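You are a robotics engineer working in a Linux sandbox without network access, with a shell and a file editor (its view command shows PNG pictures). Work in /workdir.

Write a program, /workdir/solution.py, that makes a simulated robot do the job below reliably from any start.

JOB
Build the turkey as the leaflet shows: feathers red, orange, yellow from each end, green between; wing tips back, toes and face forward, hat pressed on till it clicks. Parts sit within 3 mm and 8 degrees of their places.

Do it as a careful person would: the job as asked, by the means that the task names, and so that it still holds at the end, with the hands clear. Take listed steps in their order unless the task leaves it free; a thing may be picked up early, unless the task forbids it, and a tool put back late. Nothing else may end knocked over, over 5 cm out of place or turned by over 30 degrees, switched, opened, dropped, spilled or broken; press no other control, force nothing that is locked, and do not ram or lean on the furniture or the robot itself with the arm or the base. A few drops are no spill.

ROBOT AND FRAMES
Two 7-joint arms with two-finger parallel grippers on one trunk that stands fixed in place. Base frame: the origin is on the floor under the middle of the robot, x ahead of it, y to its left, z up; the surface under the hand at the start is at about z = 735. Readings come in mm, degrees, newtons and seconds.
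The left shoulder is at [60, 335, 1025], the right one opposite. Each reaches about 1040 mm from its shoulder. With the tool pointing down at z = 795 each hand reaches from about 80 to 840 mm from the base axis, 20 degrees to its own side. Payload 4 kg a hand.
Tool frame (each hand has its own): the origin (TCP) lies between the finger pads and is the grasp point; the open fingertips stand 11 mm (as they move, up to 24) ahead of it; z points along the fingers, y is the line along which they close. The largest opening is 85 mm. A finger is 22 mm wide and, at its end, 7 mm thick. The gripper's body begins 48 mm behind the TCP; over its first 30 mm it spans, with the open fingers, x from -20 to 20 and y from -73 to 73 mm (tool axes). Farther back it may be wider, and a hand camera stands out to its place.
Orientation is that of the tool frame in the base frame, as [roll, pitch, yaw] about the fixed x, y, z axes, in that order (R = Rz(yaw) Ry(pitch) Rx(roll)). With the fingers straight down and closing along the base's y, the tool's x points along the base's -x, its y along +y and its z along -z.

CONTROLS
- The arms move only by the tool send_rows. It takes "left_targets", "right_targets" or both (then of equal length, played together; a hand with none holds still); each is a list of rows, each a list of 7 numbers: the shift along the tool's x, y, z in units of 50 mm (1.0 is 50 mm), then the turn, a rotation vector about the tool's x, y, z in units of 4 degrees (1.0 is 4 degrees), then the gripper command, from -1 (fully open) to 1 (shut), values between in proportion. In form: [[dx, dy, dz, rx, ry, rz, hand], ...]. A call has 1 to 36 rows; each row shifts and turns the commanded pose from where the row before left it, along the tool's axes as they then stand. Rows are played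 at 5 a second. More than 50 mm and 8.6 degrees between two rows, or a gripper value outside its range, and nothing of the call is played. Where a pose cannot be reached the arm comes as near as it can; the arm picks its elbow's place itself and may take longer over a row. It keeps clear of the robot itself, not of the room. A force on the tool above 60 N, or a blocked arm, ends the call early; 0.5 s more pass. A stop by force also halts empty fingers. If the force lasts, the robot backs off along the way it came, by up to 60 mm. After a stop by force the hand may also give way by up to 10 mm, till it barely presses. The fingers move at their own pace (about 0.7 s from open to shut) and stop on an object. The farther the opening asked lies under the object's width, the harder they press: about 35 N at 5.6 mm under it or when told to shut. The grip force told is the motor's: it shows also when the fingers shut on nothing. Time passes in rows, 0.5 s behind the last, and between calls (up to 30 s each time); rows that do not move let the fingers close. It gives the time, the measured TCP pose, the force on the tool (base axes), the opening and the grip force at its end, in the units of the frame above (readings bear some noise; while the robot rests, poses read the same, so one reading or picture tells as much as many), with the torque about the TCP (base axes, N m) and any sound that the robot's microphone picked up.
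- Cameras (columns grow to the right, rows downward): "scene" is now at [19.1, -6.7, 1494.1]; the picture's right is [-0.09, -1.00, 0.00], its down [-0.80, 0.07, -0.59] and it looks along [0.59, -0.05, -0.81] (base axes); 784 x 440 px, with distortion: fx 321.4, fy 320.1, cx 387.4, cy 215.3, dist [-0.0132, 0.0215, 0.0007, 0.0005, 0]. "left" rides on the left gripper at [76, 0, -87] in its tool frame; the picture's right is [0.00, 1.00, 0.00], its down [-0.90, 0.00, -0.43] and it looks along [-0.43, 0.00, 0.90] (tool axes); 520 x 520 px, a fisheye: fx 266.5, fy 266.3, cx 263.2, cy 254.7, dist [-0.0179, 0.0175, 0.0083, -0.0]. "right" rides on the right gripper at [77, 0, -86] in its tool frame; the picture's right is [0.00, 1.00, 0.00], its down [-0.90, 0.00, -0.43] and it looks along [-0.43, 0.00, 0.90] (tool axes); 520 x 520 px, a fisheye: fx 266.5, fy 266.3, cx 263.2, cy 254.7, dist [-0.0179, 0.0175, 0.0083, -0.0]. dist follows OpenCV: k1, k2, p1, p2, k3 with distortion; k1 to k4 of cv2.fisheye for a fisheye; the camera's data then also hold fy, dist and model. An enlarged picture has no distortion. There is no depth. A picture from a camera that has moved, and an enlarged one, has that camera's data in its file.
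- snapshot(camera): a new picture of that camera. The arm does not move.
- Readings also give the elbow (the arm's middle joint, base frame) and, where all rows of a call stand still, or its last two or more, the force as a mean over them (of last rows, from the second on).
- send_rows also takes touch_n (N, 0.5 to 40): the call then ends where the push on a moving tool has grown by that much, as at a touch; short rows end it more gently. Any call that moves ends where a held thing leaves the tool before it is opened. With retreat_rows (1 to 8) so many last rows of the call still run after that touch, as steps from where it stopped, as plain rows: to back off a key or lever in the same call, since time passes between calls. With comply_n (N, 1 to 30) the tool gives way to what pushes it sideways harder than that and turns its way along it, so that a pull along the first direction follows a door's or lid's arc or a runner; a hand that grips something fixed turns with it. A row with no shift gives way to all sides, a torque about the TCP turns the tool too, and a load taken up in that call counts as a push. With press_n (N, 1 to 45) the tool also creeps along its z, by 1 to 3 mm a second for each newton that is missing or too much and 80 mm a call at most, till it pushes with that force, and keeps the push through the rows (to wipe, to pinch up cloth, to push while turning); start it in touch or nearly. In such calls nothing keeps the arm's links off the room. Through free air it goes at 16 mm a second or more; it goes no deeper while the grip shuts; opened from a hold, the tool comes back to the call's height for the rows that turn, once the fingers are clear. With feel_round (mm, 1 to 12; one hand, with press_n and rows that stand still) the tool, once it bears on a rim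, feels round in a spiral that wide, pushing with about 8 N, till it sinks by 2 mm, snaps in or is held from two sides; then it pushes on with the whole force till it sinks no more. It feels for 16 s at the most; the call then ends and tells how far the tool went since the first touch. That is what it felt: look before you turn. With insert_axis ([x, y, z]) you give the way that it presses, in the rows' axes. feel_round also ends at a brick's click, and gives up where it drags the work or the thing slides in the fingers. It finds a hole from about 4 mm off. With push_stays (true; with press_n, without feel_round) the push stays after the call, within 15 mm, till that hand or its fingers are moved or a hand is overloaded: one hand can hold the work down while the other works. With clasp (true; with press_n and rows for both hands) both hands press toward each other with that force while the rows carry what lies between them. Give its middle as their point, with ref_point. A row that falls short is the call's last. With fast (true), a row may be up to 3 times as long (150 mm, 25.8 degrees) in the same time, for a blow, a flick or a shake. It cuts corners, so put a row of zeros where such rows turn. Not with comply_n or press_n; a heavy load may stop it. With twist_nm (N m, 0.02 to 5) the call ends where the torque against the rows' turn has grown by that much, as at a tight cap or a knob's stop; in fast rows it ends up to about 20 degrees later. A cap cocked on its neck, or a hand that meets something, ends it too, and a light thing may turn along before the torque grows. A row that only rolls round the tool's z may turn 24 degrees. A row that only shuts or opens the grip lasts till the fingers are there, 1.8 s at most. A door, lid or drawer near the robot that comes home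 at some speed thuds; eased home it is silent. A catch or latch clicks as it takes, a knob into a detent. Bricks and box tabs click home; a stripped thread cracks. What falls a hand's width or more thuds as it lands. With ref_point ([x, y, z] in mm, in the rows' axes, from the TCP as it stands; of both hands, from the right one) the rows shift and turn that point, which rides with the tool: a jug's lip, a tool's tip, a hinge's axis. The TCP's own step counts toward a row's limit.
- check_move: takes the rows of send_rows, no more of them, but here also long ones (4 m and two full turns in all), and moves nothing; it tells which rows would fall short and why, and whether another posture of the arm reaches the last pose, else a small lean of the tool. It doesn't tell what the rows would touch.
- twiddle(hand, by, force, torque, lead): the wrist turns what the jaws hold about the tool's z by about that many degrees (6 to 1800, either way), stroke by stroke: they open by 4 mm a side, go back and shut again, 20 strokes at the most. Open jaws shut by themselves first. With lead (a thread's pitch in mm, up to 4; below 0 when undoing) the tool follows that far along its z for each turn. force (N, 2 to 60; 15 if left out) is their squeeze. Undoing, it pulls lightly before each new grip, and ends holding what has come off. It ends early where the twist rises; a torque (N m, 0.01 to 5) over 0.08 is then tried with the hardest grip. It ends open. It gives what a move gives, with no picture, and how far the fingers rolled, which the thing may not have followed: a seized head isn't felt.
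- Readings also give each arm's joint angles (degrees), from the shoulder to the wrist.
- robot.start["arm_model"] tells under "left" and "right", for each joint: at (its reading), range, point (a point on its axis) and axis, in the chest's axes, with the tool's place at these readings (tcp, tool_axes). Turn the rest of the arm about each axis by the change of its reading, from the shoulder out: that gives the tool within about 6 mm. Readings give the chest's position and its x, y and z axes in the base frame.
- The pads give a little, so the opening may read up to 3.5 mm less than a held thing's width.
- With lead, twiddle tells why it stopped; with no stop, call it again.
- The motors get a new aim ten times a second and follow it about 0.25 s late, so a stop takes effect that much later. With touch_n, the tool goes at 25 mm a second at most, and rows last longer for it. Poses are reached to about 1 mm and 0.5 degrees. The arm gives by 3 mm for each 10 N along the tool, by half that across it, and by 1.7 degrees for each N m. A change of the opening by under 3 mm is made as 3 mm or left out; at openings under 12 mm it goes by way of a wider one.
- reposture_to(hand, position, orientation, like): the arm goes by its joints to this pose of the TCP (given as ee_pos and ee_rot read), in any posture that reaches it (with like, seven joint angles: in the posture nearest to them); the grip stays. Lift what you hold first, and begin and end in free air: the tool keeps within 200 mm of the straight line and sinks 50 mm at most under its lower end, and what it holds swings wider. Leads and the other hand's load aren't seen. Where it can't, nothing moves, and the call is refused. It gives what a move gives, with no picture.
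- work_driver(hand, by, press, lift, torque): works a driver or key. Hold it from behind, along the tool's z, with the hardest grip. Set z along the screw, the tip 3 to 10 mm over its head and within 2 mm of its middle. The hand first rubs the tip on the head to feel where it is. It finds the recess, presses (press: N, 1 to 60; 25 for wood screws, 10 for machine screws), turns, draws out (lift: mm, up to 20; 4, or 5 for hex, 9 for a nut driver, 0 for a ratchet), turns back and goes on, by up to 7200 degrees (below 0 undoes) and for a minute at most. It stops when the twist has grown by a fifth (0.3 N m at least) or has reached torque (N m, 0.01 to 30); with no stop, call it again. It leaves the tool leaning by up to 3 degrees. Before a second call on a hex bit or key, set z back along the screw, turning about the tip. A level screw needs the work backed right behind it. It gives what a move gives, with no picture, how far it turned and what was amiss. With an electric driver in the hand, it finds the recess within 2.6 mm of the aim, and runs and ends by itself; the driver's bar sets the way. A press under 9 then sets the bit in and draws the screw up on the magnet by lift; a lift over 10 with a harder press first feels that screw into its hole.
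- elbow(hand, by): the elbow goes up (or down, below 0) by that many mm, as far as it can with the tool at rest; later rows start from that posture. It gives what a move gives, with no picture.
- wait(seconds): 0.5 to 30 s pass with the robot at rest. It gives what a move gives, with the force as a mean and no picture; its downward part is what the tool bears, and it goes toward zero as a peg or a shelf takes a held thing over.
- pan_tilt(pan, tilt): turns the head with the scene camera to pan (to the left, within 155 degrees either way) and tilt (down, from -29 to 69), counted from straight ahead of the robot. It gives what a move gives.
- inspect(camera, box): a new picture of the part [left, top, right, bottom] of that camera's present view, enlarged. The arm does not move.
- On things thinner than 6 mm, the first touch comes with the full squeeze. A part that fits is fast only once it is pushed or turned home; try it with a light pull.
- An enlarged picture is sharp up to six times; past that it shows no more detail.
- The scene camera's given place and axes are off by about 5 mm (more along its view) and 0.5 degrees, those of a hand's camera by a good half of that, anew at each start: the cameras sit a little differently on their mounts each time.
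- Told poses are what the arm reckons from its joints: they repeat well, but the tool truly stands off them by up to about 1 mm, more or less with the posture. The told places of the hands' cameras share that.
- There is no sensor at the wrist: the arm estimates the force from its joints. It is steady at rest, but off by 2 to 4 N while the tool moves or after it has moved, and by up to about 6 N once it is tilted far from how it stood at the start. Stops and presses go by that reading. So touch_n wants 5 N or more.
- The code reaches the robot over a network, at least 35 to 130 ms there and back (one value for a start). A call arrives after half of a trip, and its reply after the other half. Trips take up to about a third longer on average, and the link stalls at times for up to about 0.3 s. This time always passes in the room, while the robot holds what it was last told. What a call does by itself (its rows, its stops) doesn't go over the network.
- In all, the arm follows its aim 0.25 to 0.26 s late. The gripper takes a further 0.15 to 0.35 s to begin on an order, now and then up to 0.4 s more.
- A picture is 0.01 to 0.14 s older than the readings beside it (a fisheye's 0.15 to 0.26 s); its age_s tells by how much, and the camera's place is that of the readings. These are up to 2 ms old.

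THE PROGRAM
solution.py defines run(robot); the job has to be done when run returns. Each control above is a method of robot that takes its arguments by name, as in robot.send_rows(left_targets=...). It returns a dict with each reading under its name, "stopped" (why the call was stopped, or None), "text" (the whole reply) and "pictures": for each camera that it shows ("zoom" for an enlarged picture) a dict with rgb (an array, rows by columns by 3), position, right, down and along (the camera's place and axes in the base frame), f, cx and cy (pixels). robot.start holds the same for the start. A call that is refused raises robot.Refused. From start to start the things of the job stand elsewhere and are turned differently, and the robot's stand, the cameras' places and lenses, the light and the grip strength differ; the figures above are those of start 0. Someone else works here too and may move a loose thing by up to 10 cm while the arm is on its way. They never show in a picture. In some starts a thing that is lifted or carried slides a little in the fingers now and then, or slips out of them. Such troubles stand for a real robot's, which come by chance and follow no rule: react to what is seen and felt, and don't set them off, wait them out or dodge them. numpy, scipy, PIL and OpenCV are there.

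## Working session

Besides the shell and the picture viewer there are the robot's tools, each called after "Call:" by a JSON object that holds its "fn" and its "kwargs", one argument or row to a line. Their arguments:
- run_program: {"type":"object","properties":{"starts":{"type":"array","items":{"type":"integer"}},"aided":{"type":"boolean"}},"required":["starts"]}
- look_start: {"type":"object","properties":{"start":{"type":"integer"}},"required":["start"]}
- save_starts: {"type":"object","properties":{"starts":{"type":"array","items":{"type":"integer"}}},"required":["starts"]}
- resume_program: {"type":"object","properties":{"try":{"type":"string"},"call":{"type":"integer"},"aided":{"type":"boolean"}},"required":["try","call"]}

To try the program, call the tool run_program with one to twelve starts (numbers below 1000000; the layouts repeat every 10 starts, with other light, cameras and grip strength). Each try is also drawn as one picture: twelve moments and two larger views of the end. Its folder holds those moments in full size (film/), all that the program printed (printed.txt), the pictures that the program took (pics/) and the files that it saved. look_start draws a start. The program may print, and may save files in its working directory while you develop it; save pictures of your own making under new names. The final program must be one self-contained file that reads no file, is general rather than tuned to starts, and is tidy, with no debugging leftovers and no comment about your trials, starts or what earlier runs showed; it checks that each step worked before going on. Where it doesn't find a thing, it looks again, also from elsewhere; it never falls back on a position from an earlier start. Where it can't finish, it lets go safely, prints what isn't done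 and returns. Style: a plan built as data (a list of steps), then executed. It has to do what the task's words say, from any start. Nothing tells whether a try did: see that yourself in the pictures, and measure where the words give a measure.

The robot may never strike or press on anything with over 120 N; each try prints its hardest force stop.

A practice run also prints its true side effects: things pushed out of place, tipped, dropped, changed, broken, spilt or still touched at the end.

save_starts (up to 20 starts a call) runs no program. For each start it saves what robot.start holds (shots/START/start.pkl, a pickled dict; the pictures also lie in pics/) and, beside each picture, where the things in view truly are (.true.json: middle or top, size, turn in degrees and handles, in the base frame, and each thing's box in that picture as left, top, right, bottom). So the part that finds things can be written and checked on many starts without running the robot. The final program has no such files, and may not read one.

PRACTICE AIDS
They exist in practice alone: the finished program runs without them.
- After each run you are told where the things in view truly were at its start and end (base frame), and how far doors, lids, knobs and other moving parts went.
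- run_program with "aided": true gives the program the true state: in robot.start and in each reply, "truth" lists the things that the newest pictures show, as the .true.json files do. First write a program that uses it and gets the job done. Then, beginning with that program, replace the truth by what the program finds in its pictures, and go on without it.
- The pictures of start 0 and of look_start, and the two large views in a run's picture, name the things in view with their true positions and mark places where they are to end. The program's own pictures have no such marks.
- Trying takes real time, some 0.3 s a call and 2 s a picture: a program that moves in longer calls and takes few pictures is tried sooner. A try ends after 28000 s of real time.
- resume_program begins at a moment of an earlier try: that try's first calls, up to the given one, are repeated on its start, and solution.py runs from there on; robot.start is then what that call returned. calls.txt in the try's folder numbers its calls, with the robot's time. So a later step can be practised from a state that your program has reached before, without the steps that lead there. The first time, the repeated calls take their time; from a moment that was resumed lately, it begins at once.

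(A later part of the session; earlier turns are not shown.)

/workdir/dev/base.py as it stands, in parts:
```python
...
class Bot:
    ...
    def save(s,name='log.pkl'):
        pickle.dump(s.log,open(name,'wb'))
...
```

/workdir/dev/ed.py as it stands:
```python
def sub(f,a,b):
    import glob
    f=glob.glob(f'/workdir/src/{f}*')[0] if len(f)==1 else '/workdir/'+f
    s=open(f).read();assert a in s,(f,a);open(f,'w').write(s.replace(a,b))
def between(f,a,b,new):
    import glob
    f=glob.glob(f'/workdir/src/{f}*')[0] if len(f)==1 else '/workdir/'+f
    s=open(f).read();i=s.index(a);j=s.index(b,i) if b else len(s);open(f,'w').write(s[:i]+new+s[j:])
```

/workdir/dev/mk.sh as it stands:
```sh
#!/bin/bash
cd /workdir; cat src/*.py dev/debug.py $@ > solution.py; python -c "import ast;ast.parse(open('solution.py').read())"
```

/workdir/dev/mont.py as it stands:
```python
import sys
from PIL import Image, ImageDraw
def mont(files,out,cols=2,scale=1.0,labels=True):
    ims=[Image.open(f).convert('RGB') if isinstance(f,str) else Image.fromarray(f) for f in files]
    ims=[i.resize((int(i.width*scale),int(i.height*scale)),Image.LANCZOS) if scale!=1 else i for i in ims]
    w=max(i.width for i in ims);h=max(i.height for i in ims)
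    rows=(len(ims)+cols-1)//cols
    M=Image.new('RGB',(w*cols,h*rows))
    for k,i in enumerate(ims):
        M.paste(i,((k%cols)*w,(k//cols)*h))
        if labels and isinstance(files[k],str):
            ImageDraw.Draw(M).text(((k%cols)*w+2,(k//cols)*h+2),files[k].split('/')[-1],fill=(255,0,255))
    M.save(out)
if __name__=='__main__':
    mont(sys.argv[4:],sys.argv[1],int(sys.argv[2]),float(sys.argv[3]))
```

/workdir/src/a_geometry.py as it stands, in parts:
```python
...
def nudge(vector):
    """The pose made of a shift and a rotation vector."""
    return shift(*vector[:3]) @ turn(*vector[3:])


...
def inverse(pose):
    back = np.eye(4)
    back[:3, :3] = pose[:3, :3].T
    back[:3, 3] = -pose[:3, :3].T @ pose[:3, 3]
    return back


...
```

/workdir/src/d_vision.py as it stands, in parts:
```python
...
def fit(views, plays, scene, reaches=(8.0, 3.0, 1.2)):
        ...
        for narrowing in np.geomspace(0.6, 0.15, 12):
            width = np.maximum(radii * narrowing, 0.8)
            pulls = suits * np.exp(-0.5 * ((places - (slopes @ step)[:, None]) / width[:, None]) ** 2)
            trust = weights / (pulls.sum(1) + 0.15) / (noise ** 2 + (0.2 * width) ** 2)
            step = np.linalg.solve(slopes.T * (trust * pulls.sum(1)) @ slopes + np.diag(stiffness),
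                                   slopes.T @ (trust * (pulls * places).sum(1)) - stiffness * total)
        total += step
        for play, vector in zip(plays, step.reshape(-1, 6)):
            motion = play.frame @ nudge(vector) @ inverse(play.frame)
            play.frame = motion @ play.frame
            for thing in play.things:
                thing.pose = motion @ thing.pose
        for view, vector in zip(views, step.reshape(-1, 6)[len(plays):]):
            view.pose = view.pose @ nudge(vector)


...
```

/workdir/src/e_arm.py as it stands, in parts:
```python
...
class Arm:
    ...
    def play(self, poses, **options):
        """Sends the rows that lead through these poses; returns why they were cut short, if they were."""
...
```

Call:
{"fn": "run_program", "kwargs": {
  "starts": [0]
}}

```text
start 0: the program ran to its end; ended at 266 s after 123 calls; force stops 0; side effects: turkey feather5 is still touched; picture: runs/013_start0/film.png
truly, at the start (base frame, mm): log slice middle [613.0, -93.0, 768.0], turned -92.0 degrees; tail block middle [709.0, 172.0, 789.0], turned -75.0 degrees; tail feather middle [567.0, 117.0, 788.0], turned -109.0 degrees; tail feather middle [613.0, 77.0, 788.0], turned -109.0 degrees; tail feather middle [552.0, 75.0, 788.0], turned -109.0 degrees; tail feather middle [598.0, 36.0, 788.0], turned -109.0 degrees; tail feather middle [641.0, 161.0, 788.0], turned -109.0 degrees; tail feather middle [581.0, 158.0, 788.0], turned -109.0 degrees; tail feather middle [627.0, 119.0, 788.0], turned -109.0 degrees; turkey foot middle [670.0, -230.0, 740.0], turned 65.0 degrees; leg bead middle [904.0, -368.0, 744.0], turned 94.0 degrees; turkey wing middle [526.0, -227.0, 751.0], turned 126.0 degrees; turkey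 foot middle [707.0, -429.0, 740.0], turned -26.0 degrees; leg bead middle [466.0, -225.0, 744.0], turned -2.0 degrees; turkey wing middle [635.0, -283.0, 751.0], turned -18.0 degrees; turkey body middle [433.0, -39.0, 774.0], turned 108.0 degrees
truly, at the end (base frame, mm): log slice middle [391.0, 30.0, 768.0], turned -100.0 degrees; tail block middle [436.0, 22.0, 799.0], turned 80.0 degrees; tail feather middle [422.0, -59.0, 831.0], turned 80.0 degrees; tail feather middle [424.0, -40.0, 859.0], turned -100.0 degrees; tail feather middle [552.0, 75.0, 788.0], turned -109.0 degrees; tail feather middle [598.0, 36.0, 788.0], turned -109.0 degrees; tail feather middle [641.0, 161.0, 788.0], turned -109.0 degrees; tail feather middle [443.0, 159.0, 992.0], turned 79.0 degrees; tail feather middle [450.0, 102.0, 831.0], turned 80.0 degrees; turkey foot middle [670.0, -230.0, 740.0], turned 65.0 degrees; leg bead middle [904.0, -368.0, 744.0], turned 94.0 degrees; turkey wing middle [526.0, -227.0, 751.0], turned 126.0 degrees; turkey foot middle [707.0, -429.0, 740.0], turned -26.0 degrees; leg bead middle [466.0, -225.0, 744.0], turned -2.0 degrees; turkey wing middle [635.0, -283.0, 751.0], turned -18.0 degrees; turkey body middle [450.0, -501.0, 774.0], turned 109.0 degrees
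EXC ValueError('Non-positive determinant (left-handed or null coordinate frame) in rotation matrix 0: [[  48678.9    -326.4   71827.6]\n [  -1461.2     752.7   25399.9]\n [  65876.8   24138.3 1008879.5]].
```

```bash
cd /workdir && sed -n '/== feather 1/,$p' runs/013_start0/log.txt | cut -c1-200 | grep -v "close at"; tail -3 runs/013_start0/log.txt | cut -c200-500
```

```text
== feather 1 call 61 t=127 real=94
 carry red feather (574,116,740 h-109) -> feather 1 right c=3.3 w=6 (572,112,817 az-109 ln20) (416,-82,848 az79 ln46) real=97
  locate v11 True red feather (567,117,740 h-109) moved [-6.9  1.3 -0. ] 0deg s=0.70
  measure v12 part [ 1.4 -0.2 -0.6  0.1 -0.1 -0.1] s=0.72/0.72 log [0.7 0.8 0.4 0.2] s=0.76/0.78
  push short=-0.2 F=[ 0.7 -1.4  1.5] w=6.0 off=[-0.5 -0.5  0.  -0.1 -0.3 -0.1]
  measure v13 part [ 5.8 -0.3  2.1  0.3 -3.4 -1.2] s=0.77/0.71 log [-0.9  0.6  0.2  0.5] s=0.82/0.77
  seated True [-0.7  0.   0.3 -0.1  3.7  1.2]
== feather 7 call 78 t=167 real=125
 carry red feather (627,120,740 h-109) -> feather 7 left c=2.4 w=6 (628,124,817 az71 ln25) (456,127,849 az-100 ln41) real=126
  locate v14 True red feather (627,120,740 h-109) moved [ 0.6  0.1 -0.1] 0deg s=0.76
  measure v15 part [-0.5 -0.1  0.5 -0.  -0.1  0.4] s=0.70/0.72 log [ 0.4 -1.6  0.  -0.2] s=0.73/0.79
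  push short=-0.1 F=[ 0.7  3.3 -1.6] w=6.0 off=[-0.5  0.3 -0.1  0.3 -0.  -0. ]
  measure v16 part [ 4.9 -1.7  2.9 -0.9 -3.   1.1] s=0.64/0.72 log [ 0.7 -0.8 -0.  -0.5] s=0.79/0.77
  seated True [ 0.3 -0.1  0.2  0.2 -3.  -1.2]
== feather 2 call 95 t=206 real=154
 carry orange feather (613,78,740 h-109) -> feather 2 left c=1.4 w=6 (615,84,816 az71 ln35) (420,-54,885 az79 ln9) real=154
  locate v17 True orange feather (613,78,740 h-109) moved [ 0.1  0.4 -0. ] 0deg s=0.78
  measure v18 part [ 0.7 -0.1 -0.1 -0.1 -0.3  0. ] s=0.58/0.70 log [-1.5  1.6 -0.1  0.1] s=0.79/0.78
  push short=0.9 F=[-1.  -2.1  3.8] w=6.0 off=[ 0.6 -0.1 -0.7  0.4 -0.  -0.3]
  measure v19 part [ 5.4  0.1  1.7  0.2 -3.2  0.1] s=0.72/0.63 log [-0.1  1.1 -0.5  0.3] s=0.54/0.65
  seated True [-0.3  0.4  0.3  0.3  3.1  0.4]
== feather 6 call 110 t=238 real=177
 carry orange feather (582,159,740 h-109) -> feather 6 left c=1.0 w=6 (583,163,817 az71 ln25) (451,100,887 az-100 ln19) real=177
  locate v20 True orange feather (582,159,740 h-109) moved [ 0.1 -0.4 -0.1] 0deg s=0.70
  measure v21 part [ 1.8 -0.2 -0.3 -0.2 -0.6 -0. ] s=0.61/0.43 log [ 0.9 -0.9 -0.7 -1.3] s=0.12/0.07
  measure v22 part [-0.7 -0.3  0.1  0.4  0.2  0.5] s=0.60/0.33 log [-5.  -0.4 -6.1 -0.7] s=0.00/0.00
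EXC ValueError('Non-positive determinant (left-handed or null coordinate frame) in rotation matrix 0: [[  48678.9    -326.4   71827.6]\n [  -1461.2     752.7   25399.9]\n [  65876.8   24138.3 1008879.
end real=197

.5]].') ['run:1616', 'run:1550', 'do:1532', 'bring:1508', 'carry:1487', 'line_up:1453', 'difference:44', 'scipy.spatial.transform._rotation.Rotation.from_matrix:1143']
```

```bash
cd /workdir && PYTHONPATH=dev python - <<'E'
from ed import *
sub('d','motion = play.frame @ nudge(vector) @ inverse(play.frame)','motion = play.frame @ nudge(vector) @ np.linalg.inv(play.frame)')
E
dev/mk.sh
```

```text
(no output)
```

Call:
{"fn": "run_program", "kwargs": {
  "starts": [0]
}}

```text
start 0: the program ran to its end; ended at 109 s after 49 calls; force stops 0; side effects: none; picture: runs/014_start0/film.png
truly, at the start (base frame, mm): log slice middle [613.0, -93.0, 768.0], turned -92.0 degrees; tail block middle [709.0, 172.0, 789.0], turned -75.0 degrees; tail feather middle [567.0, 117.0, 788.0], turned -109.0 degrees; tail feather middle [613.0, 77.0, 788.0], turned -109.0 degrees; tail feather middle [552.0, 75.0, 788.0], turned -109.0 degrees; tail feather middle [598.0, 36.0, 788.0], turned -109.0 degrees; tail feather middle [641.0, 161.0, 788.0], turned -109.0 degrees; tail feather middle [581.0, 158.0, 788.0], turned -109.0 degrees; tail feather middle [627.0, 119.0, 788.0], turned -109.0 degrees; turkey foot middle [670.0, -230.0, 740.0], turned 65.0 degrees; leg bead middle [904.0, -368.0, 744.0], turned 94.0 degrees; turkey wing middle [526.0, -227.0, 751.0], turned 126.0 degrees; turkey foot middle [707.0, -429.0, 740.0], turned -26.0 degrees; leg bead middle [466.0, -225.0, 744.0], turned -2.0 degrees; turkey wing middle [635.0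, -283.0, 751.0], turned -18.0 degrees; turkey body middle [433.0, -39.0, 774.0], turned 108.0 degrees
truly, at the end (base frame, mm): log slice middle [391.0, 30.0, 768.0], turned -101.0 degrees; tail block middle [744.0, -28.0, 790.0], turned 101.0 degrees; tail feather middle [567.0, 117.0, 788.0], turned -109.0 degrees; tail feather middle [613.0, 77.0, 788.0], turned -109.0 degrees; tail feather middle [552.0, 75.0, 788.0], turned -109.0 degrees; tail feather middle [598.0, 36.0, 788.0], turned -109.0 degrees; tail feather middle [641.0, 161.0, 788.0], turned -109.0 degrees; tail feather middle [581.0, 158.0, 788.0], turned -109.0 degrees; tail feather middle [627.0, 119.0, 788.0], turned -109.0 degrees; turkey foot middle [670.0, -230.0, 740.0], turned 65.0 degrees; leg bead middle [904.0, -368.0, 744.0], turned 94.0 degrees; turkey wing middle [526.0, -227.0, 751.0], turned 126.0 degrees; turkey foot middle [707.0, -429.0, 740.0], turned -26.0 degrees; leg bead middle [466.0, -225.0, 744.0], turned -2.0 degrees; turkey wing middle [635.0, -283.0, 751.0], turned -18.0 degrees; turkey body middle [450.0, -501.0, 774.0], turned 108.0 degrees
EXC Setback('the left arm was stopped: stopped in row 5 (left hand): the held thing left the tool; the commanded pose is now the measured one')
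```

```bash
cd /workdir && sed -n '/== tail block/,$p' runs/014_start0/log.txt | cut -c1-330; tail -8 runs/014_start0/calls.txt; ls runs/014_start0/film; python - <<'E'
import sys,glob;sys.path.insert(0,'/workdir/dev')
from mont import mont
f=sorted(glob.glob('/workdir/runs/014_start0/film/*'));mont(f[-4:],'/workdir/dev/m.png',2,0.9)
E
```

```text
== tail block call 41 t=86 real=63
 carry tail block (718,172,735 h105) -> tail block left c=0.7 w=24 (717,172,825 az-75 ln10) (436,21,834 az79 ln10) real=64
  locate v7 True tail block (710,172,735 h105) moved [-8.2  0.3 -0.1] 0deg s=0.82
  close at [ 0.1 -0.2  0.1  0.  -0.2  0.1] F=[0.7 0.3 0.3]
    call 49 send_rows stopped=stopped in row 5 (left hand): the held thing left the tool; the commanded pose is now the measured one []
EXC Setback('the left arm was stopped: stopped in row 5 (left hand): the held thing left the tool; the commanded pose is now the measured one') ['run:1616', 'run:1550', 'do:1532', 'bring:1508', 'carry:1485', 'travel:1295', 'go:1301']
end real=76
42 91.5 s send_rows
43 97.9 s send_rows
44 98.0 s inspect
45 99.6 s send_rows
46 104.1 s send_rows
47 105.4 s send_rows
48 107.4 s send_rows
49 109.0 s send_rows
00_0s.png
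01_7s.png
02_20s.png
03_27s.png
04_43s.png
05_52s.png
06_65s.png
07_72s.png
08_86s.png
09_92s.png
10_104s.png
11_109s.png
```

View /workdir/dev/m.png

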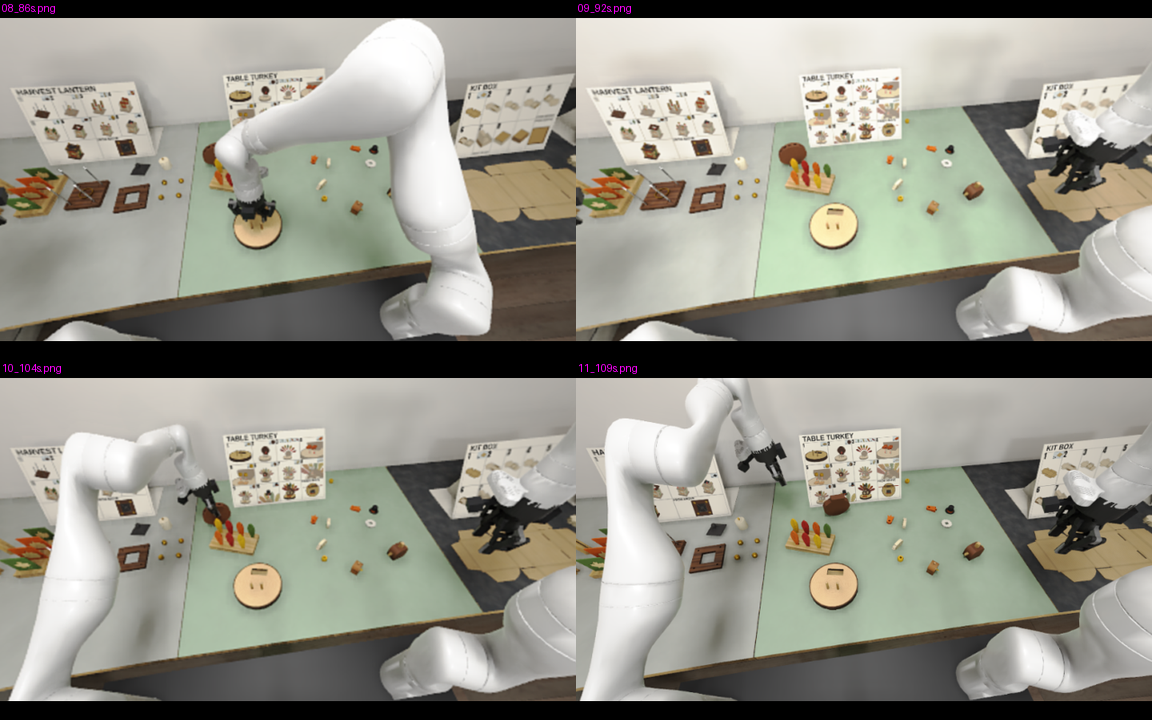

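Call:
{"fn": "run_program", "kwargs": {
  "starts": [1,2,3]
}}

```text
start 1: the program ran to its end; ended at 106 s after 49 calls; force stops 0; side effects: turkey slice is still touched; picture: runs/015_start1/film.png
truly, at the start (base frame, mm): log slice middle [632.0, 39.0, 768.0], turned -80.0 degrees; tail block middle [796.0, 352.0, 789.0], turned -90.0 degrees; tail feather middle [479.0, 272.0, 788.0], turned -119.0 degrees; tail feather middle [517.0, 226.0, 788.0], turned -119.0 degrees; tail feather middle [457.0, 233.0, 788.0], turned -119.0 degrees; tail feather middle [496.0, 187.0, 788.0], turned -119.0 degrees; tail feather middle [559.0, 303.0, 788.0], turned -119.0 degrees; tail feather middle [500.0, 310.0, 788.0], turned -119.0 degrees; tail feather middle [538.0, 264.0, 788.0], turned -119.0 degrees; turkey foot middle [574.0, -118.0, 740.0], turned -126.0 degrees; leg bead middle [501.0, -34.0, 744.0], turned -157.0 degrees; turkey wing middle [721.0, -129.0, 751.0], turned 151.0 degrees; turkey foot middle [584.0, -236.0, 740.0], turned -150.0 degrees; leg bead middle [608.0, -351.0, 744.0], turned -167.0 degrees; turkey wing middle [502.0, -182.0, 751.0], turned 126.0 degrees; turkey body middle [470.0, 85.0, 774.0], turned 22.0 degrees
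truly, at the end (base frame, mm): log slice middle [429.0, -89.0, 779.0], turned -117.0 degrees; tail block middle [796.0, 352.0, 789.0], turned -90.0 degrees; tail feather middle [479.0, 272.0, 788.0], turned -119.0 degrees; tail feather middle [517.0, 226.0, 788.0], turned -119.0 degrees; tail feather middle [457.0, 233.0, 788.0], turned -119.0 degrees; tail feather middle [496.0, 187.0, 788.0], turned -119.0 degrees; tail feather middle [559.0, 303.0, 788.0], turned -119.0 degrees; tail feather middle [500.0, 310.0, 788.0], turned -119.0 degrees; tail feather middle [538.0, 264.0, 788.0], turned -119.0 degrees; turkey foot middle [574.0, -118.0, 740.0], turned -126.0 degrees; leg bead middle [326.0, 76.0, 744.0], turned -125.0 degrees; turkey wing middle [721.0, -129.0, 751.0], turned 151.0 degrees; turkey foot middle [584.0, -236.0, 740.0], turned -150.0 degrees; leg bead middle [608.0, -351.0, 744.0], turned -167.0 degrees; turkey wing middle [599.0, -474.0, 751.0], turned 127.0 degrees; turkey body middle [470.0, 85.0, 774.0], turned 22.0 degrees
EXC Setback('there is no free way for the arm')

start 2: the program ran to its end; ended at 845 s after 381 calls; force stops 0; side effects: turkey hat is still touched; picture: runs/015_start2/film.png
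truly, at the start (base frame, mm): log slice middle [668.0, 42.0, 768.0], turned 82.0 degrees; tail block middle [745.0, 223.0, 789.0], turned -74.0 degrees; tail feather middle [573.0, 281.0, 788.0], turned -97.0 degrees; tail feather middle [626.0, 253.0, 788.0], turned -97.0 degrees; tail feather middle [568.0, 237.0, 788.0], turned -97.0 degrees; tail feather middle [621.0, 209.0, 788.0], turned -97.0 degrees; tail feather middle [637.0, 340.0, 788.0], turned -97.0 degrees; tail feather middle [578.0, 325.0, 788.0], turned -97.0 degrees; tail feather middle [631.0, 296.0, 788.0], turned -97.0 degrees; turkey foot middle [471.0, -155.0, 740.0], turned -178.0 degrees; leg bead middle [536.0, -147.0, 744.0], turned 1.0 degrees; turkey wing middle [794.0, -288.0, 751.0], turned -21.0 degrees; turkey foot middle [679.0, -256.0, 740.0], turned 62.0 degrees; leg bead middle [917.0, -130.0, 744.0], turned 69.0 degrees; turkey wing middle [692.0, -339.0, 751.0], turned 44.0 degrees; turkey body middle [613.0, -146.0, 774.0], turned -110.0 degrees
truly, at the end (base frame, mm): log slice middle [435.0, -41.0, 768.0], turned -114.0 degrees; tail block middle [477.0, -60.0, 799.0], turned -114.0 degrees; tail feather middle [443.0, -134.0, 831.0], turned 66.0 degrees; tail feather middle [451.0, -117.0, 859.0], turned -114.0 degrees; tail feather middle [462.0, -92.0, 878.0], turned 66.0 degrees; tail feather middle [477.0, -60.0, 885.0], turned -114.0 degrees; tail feather middle [491.0, -28.0, 878.0], turned -114.0 degrees; tail feather middle [502.0, -2.0, 859.0], turned -114.0 degrees; tail feather middle [510.0, 14.0, 831.0], turned 66.0 degrees; turkey foot middle [413.0, -13.0, 762.0], turned -114.0 degrees; leg bead middle [425.0, -18.0, 776.0], turned 84.0 degrees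; turkey wing middle [413.0, -78.0, 812.0], turned -23.0 degrees; turkey foot middle [400.0, -44.0, 762.0], turned -113.0 degrees; leg bead middle [411.0, -49.0, 776.0], turned -86.0 degrees; turkey wing middle [444.0, -5.0, 811.0], turned -23.0 degrees; turkey body middle [419.0, -33.0, 824.0], turned -113.0 degrees
EXC Setback('no click was heard')

start 3: the program ran to its end; ended at 62 s after 29 calls; force stops 0; side effects: none; picture: runs/015_start3/film.png
truly, at the start (base frame, mm): log slice middle [630.0, 51.0, 768.0], turned -85.0 degrees; tail block middle [717.0, 340.0, 789.0], turned -83.0 degrees; tail feather middle [586.0, 250.0, 788.0], turned -74.0 degrees; tail feather middle [646.0, 244.0, 788.0], turned -74.0 degrees; tail feather middle [598.0, 208.0, 788.0], turned -74.0 degrees; tail feather middle [658.0, 202.0, 788.0], turned -74.0 degrees; tail feather middle [622.0, 329.0, 788.0], turned -74.0 degrees; tail feather middle [574.0, 293.0, 788.0], turned -74.0 degrees; tail feather middle [634.0, 287.0, 788.0], turned -74.0 degrees; turkey foot middle [707.0, -242.0, 740.0], turned 76.0 degrees; leg bead middle [858.0, -145.0, 744.0], turned 132.0 degrees; turkey wing middle [466.0, 19.0, 751.0], turned -153.0 degrees; turkey foot middle [803.0, -237.0, 740.0], turned 166.0 degrees; leg bead middle [607.0, -257.0, 744.0], turned -143.0 degrees; turkey wing middle [550.0, -274.0, 751.0], turned 118.0 degrees; turkey body middle [737.0, -367.0, 774.0], turned -148.0 degrees
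truly, at the end (base frame, mm): log slice middle [544.0, 64.0, 768.0], turned -85.0 degrees; tail block middle [717.0, 340.0, 789.0], turned -83.0 degrees; tail feather middle [586.0, 250.0, 788.0], turned -74.0 degrees; tail feather middle [646.0, 244.0, 788.0], turned -74.0 degrees; tail feather middle [598.0, 208.0, 788.0], turned -74.0 degrees; tail feather middle [658.0, 202.0, 788.0], turned -74.0 degrees; tail feather middle [622.0, 329.0, 788.0], turned -74.0 degrees; tail feather middle [574.0, 293.0, 788.0], turned -74.0 degrees; tail feather middle [634.0, 287.0, 788.0], turned -74.0 degrees; turkey foot middle [707.0, -242.0, 740.0], turned 76.0 degrees; leg bead middle [858.0, -145.0, 744.0], turned 132.0 degrees; turkey wing middle [375.0, 150.0, 751.0], turned -153.0 degrees; turkey foot middle [803.0, -237.0, 740.0], turned 166.0 degrees; leg bead middle [607.0, -257.0, 744.0], turned -143.0 degrees; turkey wing middle [550.0, -274.0, 751.0], turned 118.0 degrees; turkey body middle [737.0, -367.0, 774.0], turned -148.0 degrees
EXC Setback('the log slice is not where it was seen')
```

```bash
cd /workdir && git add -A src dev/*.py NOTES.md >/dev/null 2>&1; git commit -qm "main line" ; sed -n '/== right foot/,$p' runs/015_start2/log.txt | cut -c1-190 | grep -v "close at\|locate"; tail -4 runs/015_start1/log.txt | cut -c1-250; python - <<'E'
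from PIL import Image
im=Image.open('/workdir/runs/015_start2/film.png');print(im.size);im.crop((0,590,1280,1000)).save('/workdir/dev/m.png')
E
```

```text
== right foot call 181 t=369 real=316
 carry foot (500,-288,745 h2) -> right foot right c=0.6 w=22.0 (500,-288,761 az-88 ln5) (420,-27,789 az-22 ln5) real=316
  measure v34 part [-0.2 -0.2  0.8  0.  -0.7  0.2] s=0.56/0.49 log [-0.  -0.4 -0.4  0.6] s=0.85/0.80
  push short=0.2 F=[-0.5 -1.  -0.1] w=22.1 off=[-0.3 -0.3 -0.1 -0.1 -0.   0.2]
  measure v35 part [ 0.6  0.3  0.5  0.1 -0.4  0.1] s=0.68/0.63 log [ 0.6  0.2 -0.3 -0.4] s=0.78/0.74
  seated True [-0.2 -0.1  0.   0.3  0.1  0.1]
== left foot call 197 t=406 real=350
 carry foot (670,-246,735 h62) -> left foot right c=0.9 w=22.0 (670,-246,761 az152 ln5) (406,-59,789 az-22 ln5) real=350
  measure v37 part [-0.3 -0.1  0.2 -0.3 -1.2 -0. ] s=0.56/0.57 log [-0.6  0.5  0.1  0.2] s=0.88/0.88
  push short=-2.7 F=[ 0.6 -0.4 -0.7] w=22.1 off=[-0.7  0.3  2.8 -0.3  0.2 -0.4]
  measure v38 part [ 1.1 -0.2 -2.4 -0.1 -0.7  0.1] s=0.65/0.51 log [ 0.1  0.5 -0.   0.2] s=0.83/0.85
  seated True [-0.4 -0.1 -0.4  0.6  0.4  0.1]
== right bead call 214 t=446 real=388
 carry bead (535,-147,735 h-3) -> right bead right c=0.2 w=22.1 (536,-146,763 az-153 ln5) (419,-25,794 az-66 ln5) real=391
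  measure v40 part [-0.2 -0.   0.5 -0.1  0.4  0. ] s=0.43/0.04 log [-0.1 -0.8  0.1 -0.7] s=0.85/0.86
  push short=0.3 F=[ 0.6 -1.8  1.1] w=21.8 off=[ 0.5 -0.3 -0.3 -0.  -0.1 -0.1]
  measure v41 part [-1.1 -0.8  0.7 -0.7  0.8  0. ] s=0.52/0.51 log [ 0.1 -0.2 -0.1 -0.2] s=0.87/0.88
  seated True [-0.1 -0.2 -0.3 -0.   1.   0.3]
== left bead call 229 t=485 real=425
 carry bead (924,-126,735 h5) -> (600,0,735 h0) right c=4.2 w=22.1 (911,-131,764 az-160 ln35) (604,-13,764 az-75 ln35) real=431
  measure v43 part [ 0.  -0.   0.   0.  -0.8 -0. ] s=0.56/0.60 log [-0.8 -0.2  0.2 -0.6] s=0.00/0.68
  push short=0.4 F=[ 0.7 -0.1  4.5] w=22.1 off=[-0.3 -0.1 -0.6  0.1  0.1  0.1]
 carry bead (600,-0,735 h-165) -> left bead left c=0.4 w=22.1 (600,1,763 az-90 ln5) (405,-57,794 az22 ln5) real=459
  measure v45 part [ 1.  -0.2  0.6  0.1 -0.4 -0. ] s=0.61/0.26 log [-0.4  1.6  0.5  1.4] s=0.84/0.88
  push short=-0.2 F=[ 0.4 -0.5  2. ] w=20.7 off=[ 1.  -0.6  0.2 -0.1  0.  -0.1]
  measure v46 part [-0.5 -0.9 -0.1 -0.6  0.7  0.3] s=0.58/0.53 log [ 0.9  0.2  0.1 -0.2] s=0.87/0.87
  seated True [ 0.7 -0.6 -0.2 -1.   0.  -0. ]
== body call 259 t=566 real=507
 carry body (613,-146,735 h-110) -> body right c=0.6 w=12 (613,-146,817 az-20 ln0) (414,-42,867 az-21 ln0) real=508
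  measure v48 part [-0.2 -0.1 -0.1  0.1  0.5  0.1] s=0.63/0.54 log [ 0.  -1.6 -0.6 -0.3] s=0.92/0.88
  push short=0.7 F=[ 2.  -1.4  3. ] w=11.9 off=[ 0.1  0.2 -0.7  0.  -0.2 -0.1]
  measure v49 part [-1.6 -0.4  0.6 -0.1  0.7  0.3] s=0.71/0.60 log [ 0.3  0.2 -0.2 -0.4] s=0.93/0.88
  seated True [-0.1  0.1  0.3 -0.5  0.1  0.3]
== right wing call 275 t=601 real=541
 carry wing (682,-347,735 h-45) -> right wing right c=2.9 w=12 (704,-326,775 az45 ln10) (454,-21,837 az-22 ln10) real=541
  measure v51 part [-0.1 -0.   1.5 -0.3  2.8 -0. ] s=0.61/0.68 log [ 0.2 -0.7 -0.1  0. ] s=0.90/0.91
  push short=-0.8 F=[ 0.2 -0.7 -0.3] w=11.9 off=[-0.3 -0.8 -0.2 -0.1  0.1 -0.1]
  measure v52 part [-6.4 -0.5  4.5 -0.4  6.5  0.2] s=0.72/0.59 log [ 0.1  0.5 -0.1  0.2] s=0.93/0.90
  seated True [-0.3 -2.2  0.  -6.6  0.4 -0. ]
== left wing call 292 t=646 real=593
 carry wing (782,-283,735 h-110) -> left wing right c=4.8 w=12 (812,-294,776 az-20 ln20) (429,-87,837 az-22 ln20) real=593
  measure v54 part [ 0.4 -0.1  1.7 -0.   0.2 -0. ] s=0.54/0.00 log [-0.4 -0.   0.   0.3] s=0.88/0.89
  push short=-1.1 F=[ 0.2 -1.5  1.4] w=11.9 off=[ 0.5  1.1 -0.1  0.1  0.1  0.4]
  measure v55 part [-6.2 -1.7  4.3 -0.1  5.9  2.1] s=0.66/0.20 log [-8.3  2.5  0.1  1.7] s=0.88/0.89
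  seated False [ 5.4 -2.   1.8 -5.9 -1.4 -1. ]
== collar call 307 t=677 real=631
 carry collar (400,151,742 h-8) -> collar right c=0.2 w=43.3 (400,151,758 az-83 ln0) (416,-40,864 az-8 ln2) real=631
  measure v58 part [ 0.6 -0.1 -0.1  0.   0.2  0.2] s=0.71/0.52 log [-0.4 -0.8  0.  -4.5] s=0.92/0.89
  measure v59 part [-0.1 -0.1  0.2  0.  -0.1  0.2] s=0.67/0.49 log [ 0.1 -0.2 -0.1 -0.2] s=0.93/0.88
  push short=0.9 F=[-1.7 -0.1  3.1] w=41.5 off=[-0.6 -0.2 -0.9  0.2 -0.  -0. ]
  measure v60 part [ 1.2  0.1  0.   0.1 -0.6  0.2] s=0.83/0.74 log [-0.1  0.2 -0.   0.1] s=0.93/0.89
  seated True [ 0.4  0.1  0.8  0.5 -0.  -0.2]
== head call 327 t=713 real=676
 carry head (955,-282,735 h143) -> (647,-270,735 h30) right c=11.6 w=38 (948,-286,778 az48 ln42) (643,-263,779 az-60 ln40) real=677
  measure v62 part [-0.1 -0.1 -0.2 -2.7  1.1  4. ] s=0.44/0.62 log [ 0.4 -0.1  0.   0.5] s=0.00/0.00
  measure v63 part [ 0.  -0.2  0.6 -3.2  0.2  3. ] s=0.76/0.74 log [-0.7  0.7  0.1  0.8] s=0.00/0.00
  measure v64 part [-0.3 -0.1 -0.  -1.3 -0.2  0.4] s=0.79/0.73 log [-0.5  0.4  0.1  0.3] s=0.00/0.00
  push short=-0.5 F=[-0.9 -2.   3.7] w=37.1 off=[ 0.2 -0.1  0.5  0.6 -0.1 -0. ]
 carry head (647,-271,735 h30) -> head right c=0.1 w=38 (647,-271,781 az120 ln0) (418,-34,895 az-23 ln0) real=720
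  measure v68 part [-0.4 -0.  -0.2 -0.1 -0.1  0.1] s=0.38/0.28 log [ 0.6 -1.1 -0.2 -1.3] s=0.93/0.88
  push short=0.6 F=[-1.  -0.5  3.5] w=37.7 off=[ 0.5 -0.3 -0.6  0.2  0.   0.1]
  measure v69 part [ 0.5 -0.4  0.1 -0.2 -0.2  0.1] s=0.45/0.46 log [ 0.1 -0.2 -0.2 -0.2] s=0.93/0.88
  seated True [ 0.7 -0.7  0.7  0.2  0.1 -0.2]
== hat call 367 t=807 real=767
 carry hat (770,-148,735 h11) -> hat right c=1.5 w=26 (766,-149,765 az-169 ln10) (421,-37,929 az-53 ln10) real=768
  measure v71 part [0.2 0.1 0.4 0.2 0.3 0. ] s=0.67/0.61 log [-0.3 -0.4  0.2  0.1] s=0.94/0.88
    call 378 send_rows stopped=stopped in row 7 (right hand): the force on the tool changed by as much as was asked; the commanded pose now lies on the row's line, as far along as the tool g
  push short=1.8 F=[-2.4 -1.3  2. ] w=24.8 off=[ 0.1  0.6 -1.8  0.2 -0.1  0.2]
    call 379 send_rows stopped=None ['heard: snap']
EXC Setback('no click was heard') ['run:1616', 'run:1550', 'do:1532', 'bring:1508', 'carry:1494', 'press:1472']
end real=841
  close at [ 0.4  0.1  0.4 -0.1 -0.1 -0. ] F=[ 1.  -0.5 -2. ]
  measure v7 part [ 0.5  0.   0.1  0.1 -8.1  0. ] s=0.79/0.78
EXC Setback('there is no free way for the arm') ['run:1616', 'run:1550', 'do:1532', 'bring:1508', 'carry:1487', 'line_up:1456', 'travel:1295', 'route:1027']
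end real=85
(1280, 1000)bash: git: command not found
```

View /workdir/dev/m.png

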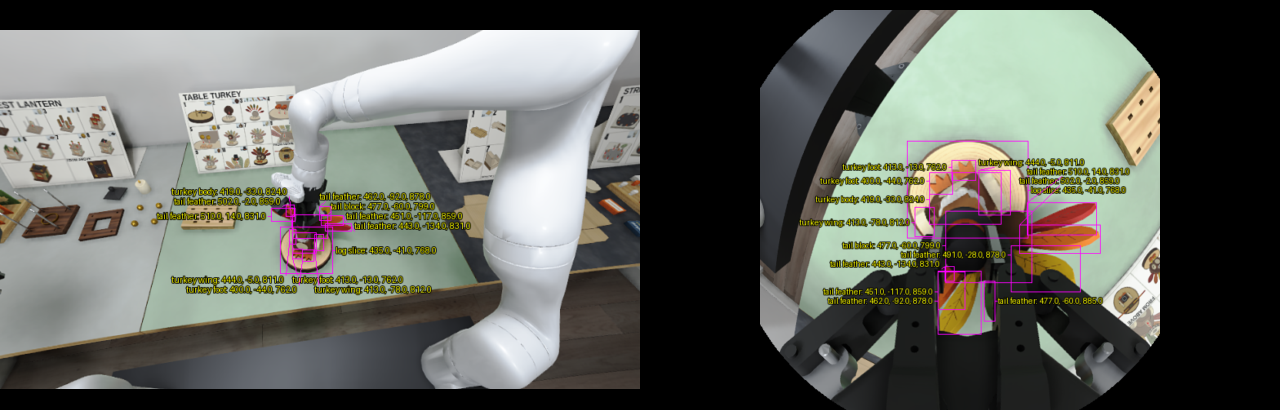

